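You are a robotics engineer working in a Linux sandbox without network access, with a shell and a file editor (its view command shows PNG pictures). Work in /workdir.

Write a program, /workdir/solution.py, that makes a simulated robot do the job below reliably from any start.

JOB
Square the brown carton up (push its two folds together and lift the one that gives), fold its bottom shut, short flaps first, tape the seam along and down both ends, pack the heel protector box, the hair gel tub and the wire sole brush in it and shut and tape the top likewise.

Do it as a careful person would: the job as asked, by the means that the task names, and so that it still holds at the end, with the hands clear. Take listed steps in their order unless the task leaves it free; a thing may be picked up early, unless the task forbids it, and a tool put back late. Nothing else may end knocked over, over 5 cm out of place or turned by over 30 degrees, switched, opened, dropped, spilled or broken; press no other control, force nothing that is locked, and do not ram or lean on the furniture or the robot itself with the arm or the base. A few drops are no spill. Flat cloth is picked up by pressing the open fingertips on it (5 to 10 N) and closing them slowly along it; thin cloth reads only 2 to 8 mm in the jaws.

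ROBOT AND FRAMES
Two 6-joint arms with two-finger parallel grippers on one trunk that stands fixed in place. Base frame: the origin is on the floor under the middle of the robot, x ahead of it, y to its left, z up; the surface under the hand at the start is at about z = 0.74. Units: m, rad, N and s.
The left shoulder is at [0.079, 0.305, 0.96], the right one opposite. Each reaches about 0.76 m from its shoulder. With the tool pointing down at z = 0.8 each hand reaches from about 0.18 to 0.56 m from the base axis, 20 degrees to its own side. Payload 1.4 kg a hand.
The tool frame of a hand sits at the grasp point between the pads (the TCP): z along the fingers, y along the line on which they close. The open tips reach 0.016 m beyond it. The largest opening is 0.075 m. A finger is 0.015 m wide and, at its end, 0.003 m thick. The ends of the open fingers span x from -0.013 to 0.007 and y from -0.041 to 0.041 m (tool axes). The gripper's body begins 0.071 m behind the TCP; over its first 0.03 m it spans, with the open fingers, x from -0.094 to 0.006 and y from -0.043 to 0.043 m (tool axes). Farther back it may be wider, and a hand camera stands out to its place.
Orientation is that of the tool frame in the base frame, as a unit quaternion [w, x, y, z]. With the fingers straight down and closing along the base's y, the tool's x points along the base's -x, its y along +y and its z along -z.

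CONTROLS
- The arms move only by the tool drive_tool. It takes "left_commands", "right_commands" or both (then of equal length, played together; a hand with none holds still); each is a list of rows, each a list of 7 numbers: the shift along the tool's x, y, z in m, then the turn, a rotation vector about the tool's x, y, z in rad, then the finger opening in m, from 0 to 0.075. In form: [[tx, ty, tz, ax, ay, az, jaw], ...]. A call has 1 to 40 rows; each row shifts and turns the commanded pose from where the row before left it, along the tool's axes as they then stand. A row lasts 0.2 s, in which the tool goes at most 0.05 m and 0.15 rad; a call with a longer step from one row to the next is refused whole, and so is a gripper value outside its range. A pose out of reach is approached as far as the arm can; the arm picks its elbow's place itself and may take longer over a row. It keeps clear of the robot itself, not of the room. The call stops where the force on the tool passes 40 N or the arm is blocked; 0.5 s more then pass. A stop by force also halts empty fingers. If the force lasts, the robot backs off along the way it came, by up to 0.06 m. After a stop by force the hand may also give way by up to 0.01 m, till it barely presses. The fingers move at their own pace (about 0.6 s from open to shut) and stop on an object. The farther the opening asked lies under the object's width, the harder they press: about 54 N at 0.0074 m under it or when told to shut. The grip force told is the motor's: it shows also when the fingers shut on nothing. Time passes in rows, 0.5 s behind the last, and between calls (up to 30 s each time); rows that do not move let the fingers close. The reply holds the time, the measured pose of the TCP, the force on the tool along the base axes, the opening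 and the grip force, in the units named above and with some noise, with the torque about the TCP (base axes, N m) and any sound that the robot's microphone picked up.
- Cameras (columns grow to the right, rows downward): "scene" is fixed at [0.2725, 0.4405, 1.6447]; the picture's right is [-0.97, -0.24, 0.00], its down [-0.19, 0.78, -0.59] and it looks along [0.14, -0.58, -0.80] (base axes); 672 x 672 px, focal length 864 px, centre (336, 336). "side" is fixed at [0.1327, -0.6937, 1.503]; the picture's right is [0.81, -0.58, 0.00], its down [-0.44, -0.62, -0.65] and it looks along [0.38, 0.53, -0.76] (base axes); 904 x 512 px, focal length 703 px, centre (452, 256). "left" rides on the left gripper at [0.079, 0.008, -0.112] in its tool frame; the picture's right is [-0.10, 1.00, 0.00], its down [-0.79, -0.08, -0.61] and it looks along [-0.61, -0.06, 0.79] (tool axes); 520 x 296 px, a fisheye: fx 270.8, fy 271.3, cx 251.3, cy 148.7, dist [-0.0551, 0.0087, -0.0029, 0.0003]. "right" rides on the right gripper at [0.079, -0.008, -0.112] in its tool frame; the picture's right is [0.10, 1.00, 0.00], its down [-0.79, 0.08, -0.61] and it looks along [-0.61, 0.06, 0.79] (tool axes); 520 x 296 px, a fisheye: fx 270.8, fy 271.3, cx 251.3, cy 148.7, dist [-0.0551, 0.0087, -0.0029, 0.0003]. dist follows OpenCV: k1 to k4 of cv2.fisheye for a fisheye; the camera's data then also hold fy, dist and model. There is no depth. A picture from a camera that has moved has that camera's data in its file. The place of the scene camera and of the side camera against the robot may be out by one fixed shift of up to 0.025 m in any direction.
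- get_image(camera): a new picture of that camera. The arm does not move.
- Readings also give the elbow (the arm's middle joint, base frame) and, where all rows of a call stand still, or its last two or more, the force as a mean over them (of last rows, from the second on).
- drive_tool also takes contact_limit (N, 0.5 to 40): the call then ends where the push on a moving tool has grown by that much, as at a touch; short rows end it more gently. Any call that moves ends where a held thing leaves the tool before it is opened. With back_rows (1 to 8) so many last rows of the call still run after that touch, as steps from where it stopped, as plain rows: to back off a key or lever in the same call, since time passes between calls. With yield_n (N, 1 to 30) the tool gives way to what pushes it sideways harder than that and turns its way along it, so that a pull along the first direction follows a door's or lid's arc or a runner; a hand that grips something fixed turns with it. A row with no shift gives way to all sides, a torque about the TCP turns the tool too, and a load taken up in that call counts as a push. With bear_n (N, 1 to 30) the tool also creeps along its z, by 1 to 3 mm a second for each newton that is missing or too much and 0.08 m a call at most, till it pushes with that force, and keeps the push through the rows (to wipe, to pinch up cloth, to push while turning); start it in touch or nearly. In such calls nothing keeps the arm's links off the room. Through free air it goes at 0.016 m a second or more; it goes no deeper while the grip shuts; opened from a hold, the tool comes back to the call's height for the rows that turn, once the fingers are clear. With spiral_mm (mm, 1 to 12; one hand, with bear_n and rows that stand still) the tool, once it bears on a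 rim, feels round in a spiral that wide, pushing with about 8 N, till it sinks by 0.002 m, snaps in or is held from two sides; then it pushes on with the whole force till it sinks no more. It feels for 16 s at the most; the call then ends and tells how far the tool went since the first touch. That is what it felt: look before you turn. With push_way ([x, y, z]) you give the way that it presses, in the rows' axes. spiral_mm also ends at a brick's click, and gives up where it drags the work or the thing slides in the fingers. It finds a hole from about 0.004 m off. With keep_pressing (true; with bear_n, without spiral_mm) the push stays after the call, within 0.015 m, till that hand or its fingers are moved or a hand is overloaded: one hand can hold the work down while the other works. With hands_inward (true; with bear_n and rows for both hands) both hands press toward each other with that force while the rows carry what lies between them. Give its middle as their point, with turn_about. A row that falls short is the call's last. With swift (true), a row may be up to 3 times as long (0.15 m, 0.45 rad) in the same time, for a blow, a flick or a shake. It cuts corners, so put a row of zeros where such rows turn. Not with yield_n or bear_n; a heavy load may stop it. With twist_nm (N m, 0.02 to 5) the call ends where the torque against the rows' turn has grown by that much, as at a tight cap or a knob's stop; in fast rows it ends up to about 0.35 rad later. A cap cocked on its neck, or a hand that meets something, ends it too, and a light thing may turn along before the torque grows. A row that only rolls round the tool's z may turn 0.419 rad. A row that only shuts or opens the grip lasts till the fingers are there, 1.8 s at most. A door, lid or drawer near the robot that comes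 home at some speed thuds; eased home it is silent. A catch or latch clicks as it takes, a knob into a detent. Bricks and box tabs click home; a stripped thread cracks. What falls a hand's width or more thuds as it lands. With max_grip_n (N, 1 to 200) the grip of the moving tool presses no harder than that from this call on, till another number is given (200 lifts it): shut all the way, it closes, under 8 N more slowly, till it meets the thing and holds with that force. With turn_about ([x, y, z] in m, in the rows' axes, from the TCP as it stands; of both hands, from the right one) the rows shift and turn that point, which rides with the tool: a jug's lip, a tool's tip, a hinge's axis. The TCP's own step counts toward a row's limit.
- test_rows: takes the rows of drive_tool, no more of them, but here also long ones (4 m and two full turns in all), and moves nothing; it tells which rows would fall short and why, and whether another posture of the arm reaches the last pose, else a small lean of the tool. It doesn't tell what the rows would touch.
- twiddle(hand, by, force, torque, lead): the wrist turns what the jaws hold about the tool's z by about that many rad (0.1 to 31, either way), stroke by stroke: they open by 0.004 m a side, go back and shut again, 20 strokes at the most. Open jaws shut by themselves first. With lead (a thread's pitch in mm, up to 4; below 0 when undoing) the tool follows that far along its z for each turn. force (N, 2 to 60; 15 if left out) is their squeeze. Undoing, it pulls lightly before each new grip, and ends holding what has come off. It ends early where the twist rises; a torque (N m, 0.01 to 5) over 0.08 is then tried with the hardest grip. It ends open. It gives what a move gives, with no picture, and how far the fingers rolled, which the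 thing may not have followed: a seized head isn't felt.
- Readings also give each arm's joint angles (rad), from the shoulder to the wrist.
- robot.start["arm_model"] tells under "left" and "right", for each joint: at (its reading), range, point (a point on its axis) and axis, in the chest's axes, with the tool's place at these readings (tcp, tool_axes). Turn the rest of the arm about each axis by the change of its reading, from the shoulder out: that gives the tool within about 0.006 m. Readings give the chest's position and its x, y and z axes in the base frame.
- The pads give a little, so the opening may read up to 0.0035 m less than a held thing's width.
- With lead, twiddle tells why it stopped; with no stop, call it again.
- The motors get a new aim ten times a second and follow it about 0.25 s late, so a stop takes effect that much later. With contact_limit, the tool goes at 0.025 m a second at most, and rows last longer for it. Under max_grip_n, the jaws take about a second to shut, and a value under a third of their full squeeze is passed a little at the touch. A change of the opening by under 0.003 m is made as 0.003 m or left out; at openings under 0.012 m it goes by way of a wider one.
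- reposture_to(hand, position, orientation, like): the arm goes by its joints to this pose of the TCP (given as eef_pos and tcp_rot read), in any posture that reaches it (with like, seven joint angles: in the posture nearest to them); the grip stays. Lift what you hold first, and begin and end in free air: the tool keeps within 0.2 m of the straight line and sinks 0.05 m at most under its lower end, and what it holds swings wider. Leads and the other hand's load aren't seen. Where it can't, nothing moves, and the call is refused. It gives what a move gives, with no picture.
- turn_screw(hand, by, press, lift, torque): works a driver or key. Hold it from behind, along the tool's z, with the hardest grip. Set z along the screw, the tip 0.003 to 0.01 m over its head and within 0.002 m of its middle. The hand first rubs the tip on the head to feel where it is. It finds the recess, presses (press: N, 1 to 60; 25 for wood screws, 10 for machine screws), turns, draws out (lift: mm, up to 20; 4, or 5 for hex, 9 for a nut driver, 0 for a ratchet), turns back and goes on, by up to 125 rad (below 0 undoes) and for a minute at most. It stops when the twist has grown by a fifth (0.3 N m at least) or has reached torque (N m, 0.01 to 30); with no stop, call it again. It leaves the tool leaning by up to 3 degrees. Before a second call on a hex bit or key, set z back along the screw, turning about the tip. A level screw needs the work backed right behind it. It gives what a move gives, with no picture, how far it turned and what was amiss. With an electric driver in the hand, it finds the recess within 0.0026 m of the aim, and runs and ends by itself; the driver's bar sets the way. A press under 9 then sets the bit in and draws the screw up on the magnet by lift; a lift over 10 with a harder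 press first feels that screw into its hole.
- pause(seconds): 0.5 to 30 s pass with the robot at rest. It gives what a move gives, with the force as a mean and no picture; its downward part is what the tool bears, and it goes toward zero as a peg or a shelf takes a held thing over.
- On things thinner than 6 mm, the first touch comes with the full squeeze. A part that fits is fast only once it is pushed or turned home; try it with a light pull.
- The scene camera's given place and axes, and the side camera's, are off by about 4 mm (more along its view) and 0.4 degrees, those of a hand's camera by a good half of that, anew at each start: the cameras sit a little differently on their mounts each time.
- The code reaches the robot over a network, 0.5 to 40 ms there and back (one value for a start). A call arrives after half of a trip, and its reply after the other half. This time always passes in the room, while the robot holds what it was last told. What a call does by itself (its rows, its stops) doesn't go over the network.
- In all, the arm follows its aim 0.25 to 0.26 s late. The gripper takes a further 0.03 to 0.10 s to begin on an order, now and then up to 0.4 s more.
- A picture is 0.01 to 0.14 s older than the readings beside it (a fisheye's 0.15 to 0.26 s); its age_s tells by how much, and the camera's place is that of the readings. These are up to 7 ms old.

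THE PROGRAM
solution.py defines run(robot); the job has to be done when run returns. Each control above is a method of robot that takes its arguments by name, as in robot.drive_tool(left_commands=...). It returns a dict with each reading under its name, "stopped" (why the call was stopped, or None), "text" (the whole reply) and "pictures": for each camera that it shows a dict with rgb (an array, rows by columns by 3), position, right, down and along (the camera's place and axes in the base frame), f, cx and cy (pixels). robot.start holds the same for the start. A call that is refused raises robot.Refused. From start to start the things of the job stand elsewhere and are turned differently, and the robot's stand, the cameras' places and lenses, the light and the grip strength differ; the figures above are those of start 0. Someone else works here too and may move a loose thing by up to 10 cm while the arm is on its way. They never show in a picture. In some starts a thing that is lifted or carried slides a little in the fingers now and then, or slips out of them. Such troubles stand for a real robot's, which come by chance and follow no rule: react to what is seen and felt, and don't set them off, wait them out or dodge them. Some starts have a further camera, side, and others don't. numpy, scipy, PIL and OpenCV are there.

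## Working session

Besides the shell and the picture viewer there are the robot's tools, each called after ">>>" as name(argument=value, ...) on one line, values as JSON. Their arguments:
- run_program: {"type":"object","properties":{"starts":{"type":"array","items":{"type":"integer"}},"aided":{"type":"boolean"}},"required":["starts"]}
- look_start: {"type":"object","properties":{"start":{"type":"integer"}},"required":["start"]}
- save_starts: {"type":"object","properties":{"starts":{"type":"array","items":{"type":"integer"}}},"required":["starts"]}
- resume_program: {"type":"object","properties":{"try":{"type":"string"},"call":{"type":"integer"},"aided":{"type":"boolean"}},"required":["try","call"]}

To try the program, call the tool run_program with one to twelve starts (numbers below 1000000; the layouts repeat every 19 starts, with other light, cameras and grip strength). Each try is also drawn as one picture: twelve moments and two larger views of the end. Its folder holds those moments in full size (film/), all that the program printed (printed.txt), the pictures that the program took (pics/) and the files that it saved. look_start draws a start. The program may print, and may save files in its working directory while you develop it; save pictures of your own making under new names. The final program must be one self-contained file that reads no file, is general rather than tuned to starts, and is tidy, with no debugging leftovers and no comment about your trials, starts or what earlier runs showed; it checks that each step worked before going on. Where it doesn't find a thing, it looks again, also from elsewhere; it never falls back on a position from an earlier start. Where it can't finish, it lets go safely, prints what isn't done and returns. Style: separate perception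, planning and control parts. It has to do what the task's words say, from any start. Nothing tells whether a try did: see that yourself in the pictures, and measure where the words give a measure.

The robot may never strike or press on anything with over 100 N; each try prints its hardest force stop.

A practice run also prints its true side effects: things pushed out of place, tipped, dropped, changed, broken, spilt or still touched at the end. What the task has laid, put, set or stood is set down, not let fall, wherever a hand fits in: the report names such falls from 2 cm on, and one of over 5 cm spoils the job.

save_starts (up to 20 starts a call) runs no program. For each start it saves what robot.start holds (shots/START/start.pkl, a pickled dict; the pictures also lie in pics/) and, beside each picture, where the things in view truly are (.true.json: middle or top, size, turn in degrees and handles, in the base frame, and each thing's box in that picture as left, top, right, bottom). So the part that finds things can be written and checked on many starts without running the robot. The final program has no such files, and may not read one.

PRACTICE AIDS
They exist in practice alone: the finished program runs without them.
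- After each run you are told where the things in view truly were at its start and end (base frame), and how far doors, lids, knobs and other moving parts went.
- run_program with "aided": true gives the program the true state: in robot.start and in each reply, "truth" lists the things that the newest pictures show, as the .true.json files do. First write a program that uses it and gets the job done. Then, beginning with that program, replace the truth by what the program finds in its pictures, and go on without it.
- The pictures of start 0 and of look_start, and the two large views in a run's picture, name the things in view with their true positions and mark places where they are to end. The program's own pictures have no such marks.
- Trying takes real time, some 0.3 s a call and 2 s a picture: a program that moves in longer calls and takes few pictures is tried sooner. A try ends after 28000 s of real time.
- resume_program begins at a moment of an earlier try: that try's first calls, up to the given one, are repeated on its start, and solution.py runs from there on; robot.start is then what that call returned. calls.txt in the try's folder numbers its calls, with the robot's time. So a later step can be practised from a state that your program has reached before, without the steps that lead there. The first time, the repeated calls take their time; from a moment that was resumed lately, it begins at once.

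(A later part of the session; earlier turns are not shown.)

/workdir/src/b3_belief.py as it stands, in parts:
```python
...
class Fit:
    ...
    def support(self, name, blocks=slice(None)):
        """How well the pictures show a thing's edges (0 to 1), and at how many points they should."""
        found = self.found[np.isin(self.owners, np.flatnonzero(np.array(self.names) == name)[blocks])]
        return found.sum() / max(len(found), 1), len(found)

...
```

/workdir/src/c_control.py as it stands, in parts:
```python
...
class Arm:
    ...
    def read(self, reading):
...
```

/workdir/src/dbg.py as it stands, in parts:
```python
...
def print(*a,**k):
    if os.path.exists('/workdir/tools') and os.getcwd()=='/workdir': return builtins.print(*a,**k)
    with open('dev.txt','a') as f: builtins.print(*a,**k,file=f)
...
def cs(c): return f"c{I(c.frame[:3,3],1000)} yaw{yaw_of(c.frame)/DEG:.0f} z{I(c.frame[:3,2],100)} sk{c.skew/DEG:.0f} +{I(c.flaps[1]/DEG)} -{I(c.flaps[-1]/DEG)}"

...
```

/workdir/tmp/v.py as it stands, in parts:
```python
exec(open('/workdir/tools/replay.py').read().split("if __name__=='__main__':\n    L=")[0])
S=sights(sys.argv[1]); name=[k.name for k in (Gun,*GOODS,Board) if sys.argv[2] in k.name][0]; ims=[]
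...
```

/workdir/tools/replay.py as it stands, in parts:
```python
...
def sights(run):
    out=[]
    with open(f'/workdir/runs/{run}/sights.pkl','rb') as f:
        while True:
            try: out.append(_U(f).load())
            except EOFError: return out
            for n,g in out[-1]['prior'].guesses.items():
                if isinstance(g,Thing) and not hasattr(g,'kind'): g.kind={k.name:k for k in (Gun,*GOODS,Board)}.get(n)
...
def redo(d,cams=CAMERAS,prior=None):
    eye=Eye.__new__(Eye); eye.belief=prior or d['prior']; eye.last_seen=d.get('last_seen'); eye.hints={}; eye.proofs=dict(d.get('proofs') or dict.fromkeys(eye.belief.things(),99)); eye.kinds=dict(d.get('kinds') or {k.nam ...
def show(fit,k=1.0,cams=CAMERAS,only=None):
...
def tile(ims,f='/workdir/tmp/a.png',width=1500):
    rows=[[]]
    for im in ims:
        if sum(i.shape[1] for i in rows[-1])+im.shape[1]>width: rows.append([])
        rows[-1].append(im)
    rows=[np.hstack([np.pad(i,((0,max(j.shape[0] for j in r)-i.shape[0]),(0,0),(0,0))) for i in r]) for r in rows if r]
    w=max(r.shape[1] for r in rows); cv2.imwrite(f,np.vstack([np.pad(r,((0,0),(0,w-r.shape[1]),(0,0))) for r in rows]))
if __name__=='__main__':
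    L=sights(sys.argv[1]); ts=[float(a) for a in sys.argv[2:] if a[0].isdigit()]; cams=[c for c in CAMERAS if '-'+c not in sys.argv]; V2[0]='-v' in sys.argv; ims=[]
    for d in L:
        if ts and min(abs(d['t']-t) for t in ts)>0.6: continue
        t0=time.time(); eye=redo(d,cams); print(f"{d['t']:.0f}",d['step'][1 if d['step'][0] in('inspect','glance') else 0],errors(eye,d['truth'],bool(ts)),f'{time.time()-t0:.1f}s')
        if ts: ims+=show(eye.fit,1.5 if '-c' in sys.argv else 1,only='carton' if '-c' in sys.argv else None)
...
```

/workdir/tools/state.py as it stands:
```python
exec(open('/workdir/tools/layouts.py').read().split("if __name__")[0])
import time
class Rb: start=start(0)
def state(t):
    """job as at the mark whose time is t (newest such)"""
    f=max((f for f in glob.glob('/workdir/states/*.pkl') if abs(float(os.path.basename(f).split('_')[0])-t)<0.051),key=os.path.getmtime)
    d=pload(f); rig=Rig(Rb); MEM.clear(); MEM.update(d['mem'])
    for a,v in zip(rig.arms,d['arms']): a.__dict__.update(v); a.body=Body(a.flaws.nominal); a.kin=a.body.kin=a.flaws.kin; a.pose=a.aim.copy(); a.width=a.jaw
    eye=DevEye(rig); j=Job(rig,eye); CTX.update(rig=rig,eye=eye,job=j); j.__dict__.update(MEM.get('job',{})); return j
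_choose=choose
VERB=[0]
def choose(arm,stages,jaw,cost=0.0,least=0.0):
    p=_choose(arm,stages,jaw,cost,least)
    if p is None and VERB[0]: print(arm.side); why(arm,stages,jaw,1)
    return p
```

>>> run_program(starts=[105,107,109,110,111,112,113,116], aided=false)

```text
start 105: the program ran to its end; ended at 1038 s after 911 calls; force stops 1, the hardest at 40 N; side effects: none; picture: runs/118_start105/film.png
truly, at the start (base frame, m): brown carton middle [0.514, -0.263, 0.742], turned -95.0 degrees; heel protector box middle [0.371, 0.094, 0.764], turned -123.0 degrees; brown carton inside top [0.472, -0.259, 0.808], turned -95.0 degrees; hair gel tub middle [0.47, 0.103, 0.766], turned -126.0 degrees; wire sole brush middle [0.51, 0.024, 0.761], turned -129.0 degrees; brown carton left bottom flap middle [0.44, -0.221, 0.748], turned to 0.0 degrees (shut 90.0, open 0.0); brown carton front bottom flap middle [0.433, -0.256, 0.742], turned to 0.0 degrees (shut 90.0, open 0.0); brown carton back bottom flap middle [0.422, -0.385, 0.75], turned to 0.0 degrees (shut 90.0, open 0.0); brown carton left wall middle [0.517, -0.228, 0.748], turned to 2.0 degrees (shut 90.0, open 0.0); brown carton right bottom flap middle [0.422, -0.421, 0.744], turned to -0.0 degrees (shut 90.0, open 0.0); brown carton back wall middle [0.503, -0.393, 0.75], turned to 178.0 degrees (shut 90.0, open 0.0); brown carton right wall middle [0.499, -0.428, 0.744], turned to 2.0 degrees (shut 90.0, open 0.0); brown carton left top flap middle [0.595, -0.235, 0.748], turned to 0.0 degrees (shut 90.0, open 0.0); brown carton front top flap middle [0.595, -0.271, 0.742], turned to 0.0 degrees (shut 90.0, open 0.0); brown carton back top flap middle [0.584, -0.4, 0.75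], turned to 0.0 degrees (shut 90.0, open 0.0); brown carton right top flap middle [0.577, -0.435, 0.744], turned to -0.0 degrees (shut 90.0, open 0.0)
truly, at the end (base frame, m): brown carton middle [0.414, -0.235, 0.743], turned 18.0 degrees; heel protector box middle [0.363, -0.274, 0.837], turned -161.0 degrees; brown carton inside top [0.428, -0.277, 0.809], turned 18.0 degrees; hair gel tub middle [0.421, -0.264, 0.81], turned -165.0 degrees; wire sole brush middle [0.458, -0.254, 0.792], turned 17.0 degrees; brown carton back wall middle [0.413, -0.24, 0.877], turned to 89.3 degrees (shut 90.0, open 0.0); brown carton back top flap middle [0.388, -0.164, 0.885], turned to -8.4 degrees (shut 90.0, open 0.0); brown carton left wall middle [0.317, -0.27, 0.81], turned to 90.7 degrees (shut 90.0, open 0.0); brown carton back bottom flap middle [0.428, -0.285, 0.842], turned to 89.5 degrees (shut 90.0, open 0.0); brown carton left top flap middle [0.329, -0.208, 0.813], turned to 70.4 degrees (shut 90.0, open 0.0); brown carton left bottom flap middle [0.362, -0.302, 0.809], turned to 89.6 degrees (shut 90.0, open 0.0); brown carton front bottom flap middle [0.429, -0.282, 0.775], turned to 89.7 degrees (shut 90.0, open 0.0); brown carton right top flap middle [0.464, -0.155, 0.812], turned to 56.1 degrees (shut 90.0, open 0.0); brown carton right wall middle [0.51, -0.206, 0.81], turned to 90.7 degrees (shut 90.0, open 0.0); brown carton front top flap middle [0.388, -0.158, 0.743], turned to -5.1 degrees (shut 90.0, open 0.0); goods board middle [0.437, 0.092, 0.744], turned -127.0 degrees
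truly, parts that move: brown carton left bottom flap turns from 90 (shut) to 0 (open) degrees: 0 at the start, -23.4 to 157.9 on the way, 89.6 at the end; brown carton front bottom flap turns from 90 (shut) to 0 (open) degrees: 0 at the start, -0.1 to 90.3 on the way, 89.7 at the end; brown carton back bottom flap turns from 90 (shut) to 0 (open) degrees: 0 at the start, -21.6 to 90.4 on the way, 89.5 at the end; brown carton left wall turns from 90 (shut) to 0 (open) degrees: 2 at the start, 2 to 135 on the way, 90.7 at the end; brown carton right bottom flap turns from 90 (shut) to 0 (open) degrees: -0 at the start, -2.1 to 99.1 on the way, 89.6 at the end; brown carton back wall turns from 90 (shut) to 0 (open) degrees: 178 at the start, 45 to 178 on the way, 89.3 at the end; brown carton right wall turns from 90 (shut) to 0 (open) degrees: 2 at the start, 2 to 135 on the way, 90.7 at the end; brown carton left top flap turns from 90 (shut) to 0 (open) degrees: 0 at the start, -24 to 124.2 on the way, 70.4 at the end
stopped at task 8

start 107: the program ran to its end; ended at 936 s after 850 calls; force stops 0; side effects: none; picture: runs/118_start107/film.png
truly, at the start (base frame, m): brown carton middle [0.475, -0.248, 0.742], turned -103.0 degrees; heel protector box middle [0.478, 0.128, 0.764], turned 171.0 degrees; brown carton inside top [0.434, -0.239, 0.808], turned -103.0 degrees; hair gel tub middle [0.526, 0.041, 0.766], turned 168.0 degrees; wire sole brush middle [0.47, -0.028, 0.761], turned 165.0 degrees; brown carton front bottom flap middle [0.396, -0.23, 0.742], turned to 0.0 degrees (shut 90.0, open 0.0); brown carton left bottom flap middle [0.408, -0.196, 0.748], turned to 0.0 degrees (shut 90.0, open 0.0); brown carton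 back bottom flap middle [0.366, -0.356, 0.75], turned to 0.0 degrees (shut 90.0, open 0.0); brown carton left wall middle [0.483, -0.214, 0.748], turned to 2.0 degrees (shut 90.0, open 0.0); brown carton right bottom flap middle [0.361, -0.391, 0.744], turned to -0.0 degrees (shut 90.0, open 0.0); brown carton back wall middle [0.445, -0.375, 0.75], turned to 178.0 degrees (shut 90.0, open 0.0); brown carton left top flap middle [0.558, -0.232, 0.748], turned to 0.0 degrees (shut 90.0, open 0.0); brown carton front top flap middle [0.554, -0.267, 0.742], turned to 0.0 degrees (shut 90.0, open 0.0); brown carton back top flap middle [0.524, -0.394, 0.75], turned to 0.0 degrees (shut 90.0, open 0.0); goods board middle [0.487, 0.052, 0.744], turned 168.0 degrees
truly, at the end (base frame, m): brown carton middle [0.524, -0.171, 0.79], turned -55.0 degrees; brown carton back wall middle [0.415, -0.249, 0.79], turned to 90.4 degrees (shut 90.0, open 0.0); brown carton back top flap middle [0.442, -0.23, 0.838], turned to 90.0 degrees (shut 90.0, open 0.0); red tape gun middle [0.575, -0.595, 0.769], turned 7.0 degrees; brown carton right top flap middle [0.509, -0.266, 0.834], turned to 89.6 degrees (shut 90.0, open 0.0); brown carton right wall middle [0.528, -0.294, 0.79], turned to 89.6 degrees (shut 90.0, open 0.0); goods board middle [0.489, 0.059, 0.744], turned 167.0 degrees; brown carton front top flap middle [0.497, -0.19, 0.838], turned to 90.0 degrees (shut 90.0, open 0.0); brown carton left top flap middle [0.43, -0.154, 0.834], turned to 89.6 degrees (shut 90.0, open 0.0)
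truly, parts that move: brown carton front bottom flap turns from 90 (shut) to 0 (open) degrees: 0 at the start, -0.9 to 90.3 on the way, 89.8 at the end; brown carton left bottom flap turns from 90 (shut) to 0 (open) degrees: 0 at the start, -23.4 to 157.9 on the way, 89.6 at the end; brown carton back bottom flap turns from 90 (shut) to 0 (open) degrees: 0 at the start, -19.9 to 90.4 on the way, 90 at the end; brown carton left wall turns from 90 (shut) to 0 (open) degrees: 2 at the start, 2 to 135 on the way, 89.6 at the end; brown carton right bottom flap turns from 90 (shut) to 0 (open) degrees: -0 at the start, -3.5 to 100.8 on the way, 89.6 at the end; brown carton back wall turns from 90 (shut) to 0 (open) degrees: 178 at the start, 45 to 178 on the way, 90.4 at the end; brown carton left top flap turns from 90 (shut) to 0 (open) degrees: 0 at the start, -23.8 to 155 on the way, 89.6 at the end; brown carton front top flap turns from 90 (shut) to 0 (open) degrees: 0 at the start, -17.7 to 90 on the way, 90 at the end
LEFT []

start 109: the program ran to its end; ended at 1221 s after 1034 calls; force stops 0; side effects: tape gun is still touched; picture: runs/118_start109/film.png
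truly, at the start (base frame, m): brown carton middle [0.374, -0.094, 0.742], turned -74.0 degrees; heel protector box middle [0.385, 0.137, 0.764], turned 23.0 degrees; brown carton inside top [0.334, -0.106, 0.808], turned -74.0 degrees; hair gel tub middle [0.299, 0.186, 0.766], turned 20.0 degrees; wire sole brush middle [0.31, 0.274, 0.761], turned 17.0 degrees; brown carton left bottom flap middle [0.29, -0.082, 0.748], turned to 0.0 degrees (shut 90.0, open 0.0); brown carton front bottom flap middle [0.296, -0.117, 0.742], turned to 0.0 degrees (shut 90.0, open 0.0); brown carton left wall middle [0.364, -0.061, 0.748], turned to 2.0 degrees (shut 90.0, open 0.0); brown carton back bottom flap middle [0.333, -0.242, 0.75], turned to 0.0 degrees (shut 90.0, open 0.0); brown carton back wall middle [0.411, -0.219, 0.75], turned to 178.0 degrees (shut 90.0, open 0.0); brown carton left top flap middle [0.439, -0.039, 0.748], turned to 0.0 degrees (shut 90.0, open 0.0); brown carton front top flap middle [0.452, -0.072, 0.742], turned to 0.0 degrees (shut 90.0, open 0.0); brown carton right bottom flap middle [0.346, -0.274, 0.744], turned to -0.0 degrees (shut 90.0, open 0.0); brown carton right wall middle [0.421, -0.253, 0.744], turned to 2.0 degrees (shut 90.0, open 0.0); brown carton back top flap middle [0.489, -0.196, 0.75], turned to 0.0 degrees (shut 90.0, open 0.0); goods board middle [0.337, 0.197, 0.744], turned 20.0 degrees
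truly, at the end (base frame, m): brown carton middle [0.249, -0.197, 0.854], turned -30.0 degrees; heel protector box middle [0.384, 0.158, 0.764], turned 11.0 degrees; brown carton inside top [0.282, -0.139, 0.896], turned -30.0 degrees; hair gel tub middle [0.298, 0.188, 0.766], turned 20.0 degrees; wire sole brush middle [0.309, 0.276, 0.761], turned 17.0 degrees; red tape gun middle [0.129, -0.079, 1.035], turned -35.0 degrees; brown carton left bottom flap middle [0.225, -0.108, 0.898], turned to 89.6 degrees (shut 90.0, open 0.0); brown carton left wall middle [0.197, -0.091, 0.854], turned to 87.0 degrees (shut 90.0, open 0.0); brown carton front bottom flap middle [0.266, -0.169, 0.903], turned to 89.2 degrees (shut 90.0, open 0.0); brown carton back bottom flap middle [0.305, -0.113, 0.903], turned to 89.2 degrees (shut 90.0, open 0.0); brown carton left top flap middle [0.197, -0.091, 0.777], turned to 1.0 degrees (shut 90.0, open 0.0); brown carton back wall middle [0.321, -0.085, 0.854], turned to 93.0 degrees (shut 90.0, open 0.0); goods board middle [0.337, 0.199, 0.744], turned 20.0 degrees; brown carton right bottom flap middle [0.346, -0.174, 0.898], turned to 89.6 degrees (shut 90.0, open 0.0); brown carton front top flap middle [0.249, -0.197, 0.773], turned to 0.5 degrees (shut 90.0, open 0.0); brown carton back top flap middle [0.321, -0.085, 0.773], turned to 0.6 degrees (shut 90.0, open 0.0)
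truly, parts that move: brown carton left bottom flap turns from 90 (shut) to 0 (open) degrees: 0 at the start, -23.2 to 159.4 on the way, 89.6 at the end; brown carton front bottom flap turns from 90 (shut) to 0 (open) degrees: 0 at the start, -0.9 to 90.4 on the way, 89.2 at the end; brown carton left wall turns from 90 (shut) to 0 (open) degrees: 2 at the start, 2 to 135 on the way, 87 at the end; brown carton back bottom flap turns from 90 (shut) to 0 (open) degrees: 0 at the start, -18.1 to 90.4 on the way, 89.2 at the end; brown carton back wall turns from 90 (shut) to 0 (open) degrees: 178 at the start, 45 to 178 on the way, 93 at the end; brown carton left top flap turns from 90 (shut) to 0 (open) degrees: 0 at the start, 0 to 2.5 on the way, 1 at the end; brown carton front top flap turns from 90 (shut) to 0 (open) degrees: 0 at the start, -10.9 to 4.9 on the way, 0.5 at the end; brown carton right bottom flap turns from 90 (shut) to 0 (open) degrees: -0 at the start, -2.6 to 100 on the way, 89.6 at the end
stopped at task 3

start 110: the program ran to its end; ended at 1014 s after 928 calls; force stops 0; side effects: none; picture: runs/118_start110/film.png
truly, at the start (base frame, m): brown carton middle [0.442, -0.12, 0.742], turned -86.0 degrees; heel protector box middle [0.568, 0.175, 0.764], turned 72.0 degrees; brown carton inside top [0.4, -0.123, 0.808], turned -86.0 degrees; hair gel tub middle [0.475, 0.141, 0.766], turned 69.0 degrees; wire sole brush middle [0.416, 0.207, 0.761], turned 66.0 degrees; brown carton left bottom flap middle [0.362, -0.09, 0.748], turned to 0.0 degrees (shut 90.0, open 0.0); brown carton front bottom flap middle [0.361, -0.125, 0.742], turned to 0.0 degrees (shut 90.0, open 0.0); brown carton back bottom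 flap middle [0.369, -0.255, 0.75], turned to 0.0 degrees (shut 90.0, open 0.0); brown carton left wall middle [0.44, -0.085, 0.748], turned to 2.0 degrees (shut 90.0, open 0.0); brown carton right bottom flap middle [0.375, -0.29, 0.744], turned to -0.0 degrees (shut 90.0, open 0.0); brown carton back wall middle [0.45, -0.25, 0.75], turned to 178.0 degrees (shut 90.0, open 0.0); brown carton right wall middle [0.452, -0.285, 0.744], turned to 2.0 degrees (shut 90.0, open 0.0); brown carton left top flap middle [0.517, -0.08, 0.748], turned to 0.0 degrees (shut 90.0, open 0.0); brown carton front top flap middle [0.523, -0.115, 0.742], turned to 0.0 degrees (shut 90.0, open 0.0); brown carton back top flap middle [0.531, -0.245, 0.75], turned to 0.0 degrees (shut 90.0, open 0.0); brown carton right top flap middle [0.53, -0.28, 0.744], turned to -0.0 degrees (shut 90.0, open 0.0)
truly, at the end (base frame, m): brown carton middle [0.525, -0.182, 0.79], turned -55.0 degrees; red tape gun middle [0.479, -0.497, 0.769], turned 5.0 degrees; goods board middle [0.492, 0.177, 0.744], turned 69.0 degrees; brown carton back wall middle [0.416, -0.259, 0.79], turned to 90.4 degrees (shut 90.0, open 0.0); brown carton back top flap middle [0.443, -0.24, 0.838], turned to 90.2 degrees (shut 90.0, open 0.0); brown carton right top flap middle [0.51, -0.277, 0.834], turned to 89.9 degrees (shut 90.0, open 0.0); brown carton right wall middle [0.529, -0.304, 0.79], turned to 89.6 degrees (shut 90.0, open 0.0); brown carton front top flap middle [0.498, -0.201, 0.838], turned to 90.3 degrees (shut 90.0, open 0.0); brown carton left top flap middle [0.431, -0.164, 0.834], turned to 89.9 degrees (shut 90.0, open 0.0)
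truly, parts that move: brown carton left bottom flap turns from 90 (shut) to 0 (open) degrees: 0 at the start, -23.2 to 160.9 on the way, 89.6 at the end; brown carton front bottom flap turns from 90 (shut) to 0 (open) degrees: 0 at the start, -0.1 to 90.4 on the way, 89.6 at the end; brown carton back bottom flap turns from 90 (shut) to 0 (open) degrees: 0 at the start, -22 to 90.4 on the way, 89.8 at the end; brown carton left wall turns from 90 (shut) to 0 (open) degrees: 2 at the start, 2 to 135 on the way, 89.6 at the end; brown carton right bottom flap turns from 90 (shut) to 0 (open) degrees: -0 at the start, -2.2 to 99.7 on the way, 89.6 at the end; brown carton back wall turns from 90 (shut) to 0 (open) degrees: 178 at the start, 45 to 178 on the way, 90.4 at the end; brown carton right wall turns from 90 (shut) to 0 (open) degrees: 2 at the start, 2 to 135 on the way, 89.6 at the end; brown carton left top flap turns from 90 (shut) to 0 (open) degrees: 0 at the start, -23.2 to 157.6 on the way, 89.9 at the end
LEFT []

start 111: the program ran to its end; ended at 1401 s after 1329 calls; force stops 0; side effects: none; picture: runs/118_start111/film.png
truly, at the start (base frame, m): brown carton middle [0.494, -0.196, 0.742], turned -78.0 degrees; heel protector box middle [0.425, 0.193, 0.764], turned -80.0 degrees; brown carton inside top [0.452, -0.204, 0.808], turned -78.0 degrees; hair gel tub middle [0.492, 0.267, 0.766], turned -83.0 degrees; wire sole brush middle [0.575, 0.237, 0.761], turned -86.0 degrees; brown carton left bottom flap middle [0.411, -0.177, 0.748], turned to 0.0 degrees (shut 90.0, open 0.0); brown carton front bottom flap middle [0.414, -0.212, 0.742], turned to 0.0 degrees (shut 90.0, open 0.0); brown carton back bottom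 flap middle [0.44, -0.339, 0.75], turned to 0.0 degrees (shut 90.0, open 0.0); brown carton left wall middle [0.486, -0.161, 0.748], turned to 2.0 degrees (shut 90.0, open 0.0); brown carton back wall middle [0.52, -0.323, 0.75], turned to 178.0 degrees (shut 90.0, open 0.0); brown carton left top flap middle [0.562, -0.146, 0.748], turned to 0.0 degrees (shut 90.0, open 0.0); brown carton front top flap middle [0.573, -0.179, 0.742], turned to 0.0 degrees (shut 90.0, open 0.0); brown carton back top flap middle [0.599, -0.307, 0.75], turned to 0.0 degrees (shut 90.0, open 0.0); goods board middle [0.494, 0.227, 0.744], turned -83.0 degrees; red tape gun middle [0.549, -0.496, 0.769], turned 7.0 degrees
truly, at the end (base frame, m): brown carton middle [0.532, -0.181, 0.79], turned -55.0 degrees; goods board middle [0.494, 0.227, 0.744], turned -83.0 degrees; red tape gun middle [0.546, -0.495, 0.769], turned 7.0 degrees; brown carton back wall middle [0.423, -0.259, 0.79], turned to 90.4 degrees (shut 90.0, open 0.0); brown carton back top flap middle [0.45, -0.24, 0.838], turned to 90.0 degrees (shut 90.0, open 0.0); brown carton right top flap middle [0.517, -0.276, 0.834], turned to 89.7 degrees (shut 90.0, open 0.0); brown carton right wall middle [0.536, -0.303, 0.79], turned to 89.6 degrees (shut 90.0, open 0.0); brown carton front top flap middle [0.505, -0.2, 0.838], turned to 90.0 degrees (shut 90.0, open 0.0); brown carton left top flap middle [0.438, -0.164, 0.834], turned to 89.7 degrees (shut 90.0, open 0.0)
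truly, parts that move: brown carton left bottom flap turns from 90 (shut) to 0 (open) degrees: 0 at the start, -23.2 to 158.5 on the way, 89.6 at the end; brown carton front bottom flap turns from 90 (shut) to 0 (open) degrees: 0 at the start, -0.6 to 90.4 on the way, 89.9 at the end; brown carton back bottom flap turns from 90 (shut) to 0 (open) degrees: 0 at the start, -21.1 to 90.4 on the way, 90 at the end; brown carton left wall turns from 90 (shut) to 0 (open) degrees: 2 at the start, 2 to 135 on the way, 89.6 at the end; brown carton back wall turns from 90 (shut) to 0 (open) degrees: 178 at the start, 45 to 178 on the way, 90.4 at the end; brown carton left top flap turns from 90 (shut) to 0 (open) degrees: 0 at the start, -23.7 to 159.7 on the way, 89.7 at the end; brown carton front top flap turns from 90 (shut) to 0 (open) degrees: 0 at the start, -18.9 to 90.1 on the way, 90 at the end; brown carton back top flap turns from 90 (shut) to 0 (open) degrees: 0 at the start, 0 to 90.1 on the way, 90 at the end
LEFT []

start 112: the program ran to its end; ended at 997 s after 895 calls; force stops 0; side effects: none; picture: runs/118_start112/film.png
truly, at the start (base frame, m): brown carton middle [0.415, -0.138, 0.742], turned -111.0 degrees; heel protector box middle [0.236, 0.214, 0.764], turned -86.0 degrees; brown carton inside top [0.376, -0.123, 0.808], turned -111.0 degrees; hair gel tub middle [0.309, 0.281, 0.766], turned -89.0 degrees; wire sole brush middle [0.389, 0.243, 0.761], turned -92.0 degrees; brown carton front bottom flap middle [0.339, -0.109, 0.742], turned to 0.0 degrees (shut 90.0, open 0.0); brown carton left bottom flap middle [0.356, -0.077, 0.748], turned to 0.0 degrees (shut 90.0, open 0.0); goods board middle [0.308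, 0.241, 0.744], turned -89.0 degrees; brown carton back bottom flap middle [0.293, -0.23, 0.75], turned to 0.0 degrees (shut 90.0, open 0.0); brown carton left wall middle [0.428, -0.105, 0.748], turned to 2.0 degrees (shut 90.0, open 0.0); brown carton back wall middle [0.368, -0.259, 0.75], turned to 178.0 degrees (shut 90.0, open 0.0); brown carton right bottom flap middle [0.284, -0.264, 0.744], turned to -0.0 degrees (shut 90.0, open 0.0); brown carton right wall middle [0.356, -0.292, 0.744], turned to 2.0 degrees (shut 90.0, open 0.0); brown carton left top flap middle [0.5, -0.133, 0.748], turned to 0.0 degrees (shut 90.0, open 0.0); brown carton front top flap middle [0.491, -0.167, 0.742], turned to 0.0 degrees (shut 90.0, open 0.0); brown carton back top flap middle [0.444, -0.288, 0.75], turned to 0.0 degrees (shut 90.0, open 0.0)
truly, at the end (base frame, m): brown carton middle [0.529, -0.182, 0.79], turned -55.0 degrees; red tape gun middle [0.376, -0.531, 0.769], turned -6.0 degrees; goods board middle [0.308, 0.241, 0.744], turned -89.0 degrees; brown carton back wall middle [0.419, -0.259, 0.79], turned to 90.4 degrees (shut 90.0, open 0.0); brown carton back top flap middle [0.447, -0.24, 0.838], turned to 90.0 degrees (shut 90.0, open 0.0); brown carton right top flap middle [0.513, -0.277, 0.834], turned to 89.7 degrees (shut 90.0, open 0.0); brown carton right wall middle [0.532, -0.305, 0.79], turned to 89.6 degrees (shut 90.0, open 0.0); brown carton front top flap middle [0.502, -0.201, 0.838], turned to 90.0 degrees (shut 90.0, open 0.0); brown carton left top flap middle [0.435, -0.164, 0.834], turned to 89.7 degrees (shut 90.0, open 0.0)
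truly, parts that move: brown carton front bottom flap turns from 90 (shut) to 0 (open) degrees: 0 at the start, -0.1 to 90.3 on the way, 89.8 at the end; brown carton left bottom flap turns from 90 (shut) to 0 (open) degrees: 0 at the start, -23.1 to 157.5 on the way, 89.6 at the end; brown carton back bottom flap turns from 90 (shut) to 0 (open) degrees: 0 at the start, -20.9 to 90.4 on the way, 90 at the end; brown carton left wall turns from 90 (shut) to 0 (open) degrees: 2 at the start, 2 to 135 on the way, 89.6 at the end; brown carton back wall turns from 90 (shut) to 0 (open) degrees: 178 at the start, 45 to 178 on the way, 90.4 at the end; brown carton right bottom flap turns from 90 (shut) to 0 (open) degrees: -0 at the start, -3.7 to 100.3 on the way, 89.6 at the end; brown carton right wall turns from 90 (shut) to 0 (open) degrees: 2 at the start, 2 to 135 on the way, 89.6 at the end; brown carton left top flap turns from 90 (shut) to 0 (open) degrees: 0 at the start, -23.6 to 159 on the way, 89.7 at the end
LEFT []

start 113: the program ran to its end; ended at 1106 s after 1032 calls; force stops 0; side effects: none; picture: runs/118_start113/film.png
truly, at the start (base frame, m): brown carton middle [0.323, -0.25, 0.742], turned -86.0 degrees; heel protector box middle [0.449, 0.093, 0.764], turned 87.0 degrees; brown carton inside top [0.281, -0.253, 0.808], turned -86.0 degrees; hair gel tub middle [0.368, 0.036, 0.766], turned 84.0 degrees; wire sole brush middle [0.293, 0.084, 0.761], turned 81.0 degrees; brown carton back wall middle [0.332, -0.38, 0.75], turned to 178.0 degrees (shut 90.0, open 0.0); brown carton back bottom flap middle [0.251, -0.386, 0.75], turned to 0.0 degrees (shut 90.0, open 0.0); brown carton back top flap middle [0.413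, -0.374, 0.75], turned to 0.0 degrees (shut 90.0, open 0.0); brown carton front bottom flap middle [0.242, -0.256, 0.742], turned to 0.0 degrees (shut 90.0, open 0.0); brown carton left wall middle [0.32, -0.215, 0.748], turned to 2.0 degrees (shut 90.0, open 0.0); brown carton left bottom flap middle [0.243, -0.221, 0.748], turned to 0.0 degrees (shut 90.0, open 0.0); brown carton front top flap middle [0.404, -0.244, 0.742], turned to 0.0 degrees (shut 90.0, open 0.0); brown carton left top flap middle [0.398, -0.21, 0.748], turned to 0.0 degrees (shut 90.0, open 0.0); red tape gun middle [0.425, -0.554, 0.769], turned -22.0 degrees; goods board middle [0.375, 0.075, 0.744], turned 84.0 degrees
truly, at the end (base frame, m): brown carton middle [0.531, -0.187, 0.79], turned -55.0 degrees; red tape gun middle [0.422, -0.554, 0.769], turned -22.0 degrees; goods board middle [0.382, 0.075, 0.744], turned 85.0 degrees; brown carton back wall middle [0.422, -0.264, 0.79], turned to 90.6 degrees (shut 90.0, open 0.0); brown carton back top flap middle [0.449, -0.245, 0.838], turned to 90.0 degrees (shut 90.0, open 0.0); brown carton right top flap middle [0.516, -0.282, 0.834], turned to 89.7 degrees (shut 90.0, open 0.0); brown carton right wall middle [0.535, -0.309, 0.79], turned to 89.4 degrees (shut 90.0, open 0.0); brown carton front top flap middle [0.504, -0.206, 0.838], turned to 90.1 degrees (shut 90.0, open 0.0); brown carton left top flap middle [0.438, -0.169, 0.834], turned to 89.8 degrees (shut 90.0, open 0.0)
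truly, parts that move: brown carton back wall turns from 90 (shut) to 0 (open) degrees: 178 at the start, 45 to 178 on the way, 90.6 at the end; brown carton back bottom flap turns from 90 (shut) to 0 (open) degrees: 0 at the start, -19 to 90.3 on the way, 90 at the end; brown carton back top flap turns from 90 (shut) to 0 (open) degrees: 0 at the start, -0.7 to 90.2 on the way, 90 at the end; brown carton front bottom flap turns from 90 (shut) to 0 (open) degrees: 0 at the start, -0.8 to 90.4 on the way, 89.8 at the end; brown carton left wall turns from 90 (shut) to 0 (open) degrees: 2 at the start, 2 to 135 on the way, 89.4 at the end; brown carton left bottom flap turns from 90 (shut) to 0 (open) degrees: 0 at the start, -23 to 159.6 on the way, 89.6 at the end; brown carton front top flap turns from 90 (shut) to 0 (open) degrees: 0 at the start, -17.1 to 90.1 on the way, 90.1 at the end; brown carton left top flap turns from 90 (shut) to 0 (open) degrees: 0 at the start, -23.5 to 157.1 on the way, 89.8 at the end
LEFT []

start 116: the program ran to its end; ended at 1208 s after 1099 calls; force stops 0; side effects: none; picture: runs/118_start116/film.png
truly, at the start (base frame, m): brown carton middle [0.501, -0.06, 0.742], turned -72.0 degrees; heel protector box middle [0.501, 0.189, 0.764], turned -93.0 degrees; brown carton inside top [0.461, -0.073, 0.808], turned -72.0 degrees; hair gel tub middle [0.582, 0.246, 0.766], turned -96.0 degrees; wire sole brush middle [0.656, 0.198, 0.761], turned -99.0 degrees; brown carton left bottom flap middle [0.417, -0.051, 0.748], turned to 0.0 degrees (shut 90.0, open 0.0); brown carton front bottom flap middle [0.424, -0.086, 0.742], turned to 0.0 degrees (shut 90.0, open 0.0); brown carton back bottom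 flap middle [0.464, -0.209, 0.75], turned to 0.0 degrees (shut 90.0, open 0.0); brown carton left wall middle [0.491, -0.027, 0.748], turned to 2.0 degrees (shut 90.0, open 0.0); brown carton right bottom flap middle [0.479, -0.241, 0.744], turned to -0.0 degrees (shut 90.0, open 0.0); brown carton back wall middle [0.542, -0.184, 0.75], turned to 178.0 degrees (shut 90.0, open 0.0); brown carton left top flap middle [0.564, -0.003, 0.748], turned to 0.0 degrees (shut 90.0, open 0.0); brown carton right wall middle [0.553, -0.217, 0.744], turned to 2.0 degrees (shut 90.0, open 0.0); brown carton front top flap middle [0.579, -0.035, 0.742], turned to 0.0 degrees (shut 90.0, open 0.0); brown carton back top flap middle [0.619, -0.159, 0.75], turned to 0.0 degrees (shut 90.0, open 0.0); brown carton right top flap middle [0.626, -0.193, 0.744], turned to -0.0 degrees (shut 90.0, open 0.0)
truly, at the end (base frame, m): brown carton middle [0.523, -0.181, 0.791], turned -54.0 degrees; brown carton back wall middle [0.415, -0.261, 0.79], turned to 90.3 degrees (shut 90.0, open 0.0); brown carton back top flap middle [0.442, -0.241, 0.838], turned to 89.9 degrees (shut 90.0, open 0.0); red tape gun middle [0.551, -0.449, 0.769], turned 14.0 degrees; brown carton right top flap middle [0.51, -0.276, 0.835], turned to 89.6 degrees (shut 90.0, open 0.0); goods board middle [0.574, 0.207, 0.744], turned -96.0 degrees; brown carton right wall middle [0.529, -0.303, 0.79], turned to 89.7 degrees (shut 90.0, open 0.0); brown carton front top flap middle [0.496, -0.201, 0.839], turned to 90.0 degrees (shut 90.0, open 0.0); brown carton left top flap middle [0.428, -0.166, 0.835], turned to 89.6 degrees (shut 90.0, open 0.0)
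truly, parts that move: brown carton left bottom flap turns from 90 (shut) to 0 (open) degrees: 0 at the start, -22.8 to 159.9 on the way, 89.6 at the end; brown carton front bottom flap turns from 90 (shut) to 0 (open) degrees: 0 at the start, -0.4 to 90.2 on the way, 89.2 at the end; brown carton back bottom flap turns from 90 (shut) to 0 (open) degrees: 0 at the start, -19.9 to 90.4 on the way, 89.6 at the end; brown carton left wall turns from 90 (shut) to 0 (open) degrees: 2 at the start, 2 to 135 on the way, 89.7 at the end; brown carton right bottom flap turns from 90 (shut) to 0 (open) degrees: -0 at the start, -1.6 to 101.1 on the way, 89.6 at the end; brown carton back wall turns from 90 (shut) to 0 (open) degrees: 178 at the start, 45 to 178 on the way, 90.3 at the end; brown carton left top flap turns from 90 (shut) to 0 (open) degrees: 0 at the start, -23.6 to 156.8 on the way, 89.6 at the end; brown carton right wall turns from 90 (shut) to 0 (open) degrees: 2 at the start, 2 to 135 on the way, 89.7 at the end
LEFT []
```

```bash
cd /workdir; for d in runs/118_*; do echo == $d; grep "did not work\|@t\|elsewhere\|BUG\|tints\|raked" $d/dev.txt | cut -c1-200; done
```

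```text
== runs/118_start105
<t87.0 c81> A step did not work: stopped in row 4 (right hand): the force on the tool passed its limit at 40 N (the readings are from after the stop); the commanded pose is now the measured one
   @t98.7 square_up>squeeze>_logged>follow 
<t116.1 c108> A step did not work: no fold gives
   @t138.0 square_up>squeeze 
<t491.3 c438> tints [0.17, 0.15, 0.15, 0.17, 0.16]
<t982.9 c856> A step did not work: the hands cannot drag the carton on
   @t982.9 carry>slide>first_plan the hands cannot drag the carton on
<t993.8 c867> A step did not work: the hands cannot drag the carton on
   @t993.8 carry>slide>first_plan the hands cannot drag the carton on
<t1004.7 c878> A step did not work: the hands cannot drag the carton on
   @t1004.7 carry>slide>first_plan the hands cannot drag the carton on
<t1015.7 c889> A step did not work: the hands cannot drag the carton on
   @t1015.7 carry>slide>first_plan the hands cannot drag the carton on
<t1026.6 c900> A step did not work: the hands cannot drag the carton on
   @t1026.6 carry>slide>first_plan the hands cannot drag the carton on
<t1037.6 c911> A step did not work: the hands cannot drag the carton on
   @t1037.6 carry>slide>first_plan the hands cannot drag the carton on
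== runs/118_start107
<t398.8 c356> tints [0.17, 0.11, 0.14, 0.15, 0.14]
<t897.8 c807> tints [0.22, 0.15, 0.17, 0.15, 0.16]
== runs/118_start109
A step did not work: the tape is not cut
   @t372.6 shut>tape>cut_tape 
<t410.9 c370> tints [np.float32(-0.020578349), np.float32(-0.02727121), np.float32(-0.007076634), np.float32(-0.00362214), np.float32(-0.0022143112)]
<t553.6 c492> tints [np.float32(-0.0049753455), np.float32(-0.0040389337), np.float32(0.16585304), None, np.float32(0.15052406)]
A step did not work: out of reach
   @t672.5 shut>tape>draw_gun>creep>_logged>follow 
A step did not work: stopped in row 38 (right hand): the arm was blocked; the commanded pose is now the measured one
   @t684.7 let_go>put>travel>move>_logged>follow 
<t717.7 c613> tints [np.float32(-0.0016590843), np.float32(-0.013189198), np.float32(0.17082624), np.float32(0.09327958), np.float32(0.15879731)]
   @t725.5 shut>tape the carton cannot be taped where it stands
  <right hand out of reach, approached as far as the arm can: row 5 (row 5: the arm would meet the robot's body; short by 0.006 m and 0.017 rad)>A step did not work: out of reach
   @t890.0 shut>tape>draw_gun>creep>_logged>follow 
<t924.0 c752> tints [0.13, 0.17, 0.17, 0.1, 0.17]
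  <right hand out of reach, approached as far as the arm can: row 1 (row 1: the arm would meet the robot's body; short by 0.008 m and 0.035 rad)>A step did not work: out of reach
   @t999.5 shut>tape>draw_gun>creep>_logged>follow 
<t1034.0 c854> tints [0.12, 0.17, 0.17, 0.09, 0.16]
  <right hand out of reach, approached as far as the arm can: row 1 (row 1: the arm would meet the robot's body; short by 0.007 m and 0.035 rad)>A step did not work: out of reach
   @t1109.9 shut>tape>draw_gun>creep>_logged>follow 
<t1144.5 c956> tints [0.12, 0.17, 0.18, 0.1, 0.16]
  <right hand out of reach, approached as far as the arm can: row 1 (row 1: the arm would meet the robot's body; short by 0.008 m and 0.035 rad)>A step did not work: out of reach
   @t1220.5 shut>tape>draw_gun>creep>_logged>follow 
== runs/118_start110
<t420.4 c378> tints [0.18, 0.15, 0.15, 0.15, None]
<t973.5 c883> tints [0.17, 0.15, 0.15, 0.18, 0.15]
== runs/118_start111
A step did not work: the long flaps are not held down
   @t297.2 shut>tape>clamp 
A step did not work: the long flaps are not held down
   @t357.9 shut>tape>clamp 
A step did not work: the long flaps are not held down
   @t418.1 shut>tape>clamp 
A step did not work: the long flaps are not held down
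   @t478.7 shut>tape>clamp 
A step did not work: the long flaps are not held down
   @t542.9 shut>tape>clamp 
A step did not work: the long flaps are not held down
   @t606.5 shut>tape>clamp 
<t757.2 c718> tints [0.19, 0.15, 0.16, 0.17, None]
A step did not work: the long flaps are not held down
   @t1211.3 shut>tape>clamp 
<t1362.9 c1286> tints [0.2, 0.16, 0.17, 0.16, 0.15]
== runs/118_start112
<t397.9 c353> tints [0.18, 0.16, 0.18, 0.19, 0.14]
<t952.4 c849> tints [0.21, 0.15, 0.17, 0.14, 0.15]
== runs/118_start113
A step did not work: the long flaps are not held down
   @t302.9 shut>tape>clamp 
A step did not work: the long flaps are not held down
   @t366.5 shut>tape>clamp 
A step did not work: the long flaps are not held down
   @t431.5 shut>tape>clamp 
<t580.4 c541> tints [0.14, 0.16, 0.18, 0.15, None]
<t1066.7 c987> tints [0.16, 0.15, 0.11, 0.15, None]
== runs/118_start116
A step did not work: the long flaps are not held down
   @t328.6 shut>tape>clamp 
<t481.6 c444> tints [0.17, 0.17, 0.18, 0.19, 0.16]
raked wire sole brush (597 206 749) -94.27221147038863
<t1039.5 c956> tints [0.16, 0.16, 0.2, 0.16, 0.14]
<t1172.9 c1062> tints [0.16, 0.16, 0.2, 0.17, 0.14]
```

```bash
cd /workdir && sed -n '/t2[5-9][0-9]\./,$p' runs/118_start109/dev.txt | sed 's/np.float32//g' | cut -c1-150 | head -48; echo; sed -n '/Done: packing the wire/,$p' runs/118_start116/dev.txt | cut -c1-200; cat > tmp/fl.py <<'EOF'
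exec(open('/workdir/tools/replay.py').read().split("if __name__=='__main__':\n    L=")[0])
S=sights(sys.argv[1]); ims=[]
for t in sys.argv[2:]:
    d=min(S,key=lambda d:abs(d['t']-float(t))); eye=redo(d)
    print(d['t'],cs(d['prior'].guesses['carton']),'>',cs(eye.carton),np.round(eye.fit.support('carton'),2))
    for im in show(eye.fit,1.6,only='carton'): im=np.ascontiguousarray(im[:420,:520]); cv2.putText(im,f"{d['t']:.0f}",(3,14),0,0.5,(0,255,255),1); ims.append(im)
tile(ims,width=1560)
EOF
python3 tmp/fl.py 118_start111 295 356; python3 tmp/fl.py 118_start113 301 >/dev/null; python3 tmp/fl.py 118_start111 295 356 >/dev/null; grep -n "def shut" -A5 src/b1_things.py
```

```text
<t265.2 c250> took gun 0.0217
[clamp] ?
held ('(-1 -3 5)', '(-8 -3 -1)')
felt (2 -2 -0)
felt (-0 -0 6)
  <row 6 (right hand): the arm was blocked>felt (0 0 -3)
felt (-4 6 0)
felt (-1 1 0)
A step did not work: the tape is not cut
   @t372.6 shut>tape>cut_tape 
[again] ?
<t410.9 c370> tints [(-0.020578349), (-0.02727121), (-0.007076634), (-0.00362214), (-0.0022143112)]
took gun 0.022
[clamp] ?
held ('(-1 -3 2)', '(-5 -2 -1)')
felt (-1 1 0)
felt (-0 -0 4)
  <snap>felt (0 0 -1)
felt (-10 9 0)
felt (-0 0 0)
  <snap>[taped] ?
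<t553.6 c492> tints [(-0.0049753455), (-0.0040389337), (0.16585304), None, (0.15052406)]
took gun 0.0217
[clamp] ?
held ('(-2 -2 2)', '(-4 -2 -0)')
felt (10 -10 -0)
felt (-0 -0 23)
felt (-0 -0 41)
A step did not work: out of reach
   @t672.5 shut>tape>draw_gun>creep>_logged>follow 
The right arm keeps the command that it was stopped with: it found no way there; nothing moved
A step did not work: stopped in row 38 (right hand): the arm was blocked; the commanded pose is now the measured one
   @t684.7 let_go>put>travel>move>_logged>follow 
[again] ?
<t717.7 c613> tints [(-0.0016590843), (-0.013189198), (0.17082624), (0.09327958), (0.15879731)]
   @t725.5 shut>tape the carton cannot be taped where it stands
nudge right (0, 0.048100000000000004, np.float64(0.105)) c(195 -54 854) yaw-20 z(-1 -1 100) sk2 +(90 89 92 88) -(1 3 2 1)
[nudged] ?
<t811.7 c657> took gun 0.0217
[clamp] ?
held ('(-3 -1 -3)', '(-1 -0 -2)')
felt (7 -4 -0)
felt (-0 -0 2)
felt (-0 -0 0)
  <right hand out of reach, approached as far as the arm can: row 5 (row 5: the arm would meet the robot's body; short by 0.006 m and 0.017 rad)>A ste
   @t890.0 shut>tape>draw_gun>creep>_logged>follow 
[again] ?
<t924.0 c752> tints [0.13, 0.17, 0.17, 0.1, 0.17]

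<t781.5 c735> Done: packing the wire sole brush
[both] ?
[sheared] ?
[square] ?
[turned] ?
[braced] ?
[pinched 0.0255] ?
[creased] ?
<t840.4 c791> [trapped] ?
<t882.1 c828> [rolled] ?
<t905.4 c848> took gun 0.0218
[clamp] ?
held ('(-0 1 -1)', '(0 -0 -1)')
felt (-0 1 0)
felt (-0 -0 6)
felt (0 0 -2)
  <row 9 (left hand): the arm was blocked (hand on something outside)>  <row 12 (left hand): the arm was blocked (hand on something outside)>  <snap, rip, snap, rip | row 12 (left hand): the arm was b
  <snap, rip>felt (-5 7 0)
  <snap, rip>  <snap>[taped] ?
<t1039.5 c956> tints [0.16, 0.16, 0.2, 0.16, 0.14]
took gun 0.0218
[clamp] ?
held ('(-0 -1 -2)', '(0 0 -0)')
felt (-2 2 0)
felt (-0 -0 7)
  <rip, rip>felt (-0 -0 0)
  <row 9 (left hand): the arm was blocked (hand on something outside)>felt (-2 3 0)
  <rip, snap, rip>felt (0 -0 -0)
  <snap>[taped] ?
<t1172.9 c1062> tints [0.16, 0.16, 0.2, 0.17, 0.14]
<t1180.9 c1069> Done: shutting and taping the top
took gun 0.0218
<t1202.6 c1095> Done: putting the tape gun back
297.2 c(429 -206 854) yaw-54 z(-0 0 100) sk-0 +(90 90 90 90) -(-0 -0 0 1) > c(429 -206 854) yaw-54 z(1 -2 100) sk-1 +(91 95 86 58) -(-1 -0 0 1) [  0.47 708.  ]
357.9 c(430 -207 853) yaw-54 z(0 -0 100) sk0 +(90 90 90 90) -(0 0 0 1) > c(432 -209 854) yaw-54 z(1 -2 100) sk-1 +(89 86 86 58) -(-1 0 0 0) [  0.48 751.  ]
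103:    def shut(self):
104-        """Whether all flaps of the +z end are down."""
105-        return self.flaps[1][[NEAR, FAR]].min() > 72 * DEG and self.flaps[1].min() > 55 * DEG
106-
107-    @property
108-    def height(self):
```

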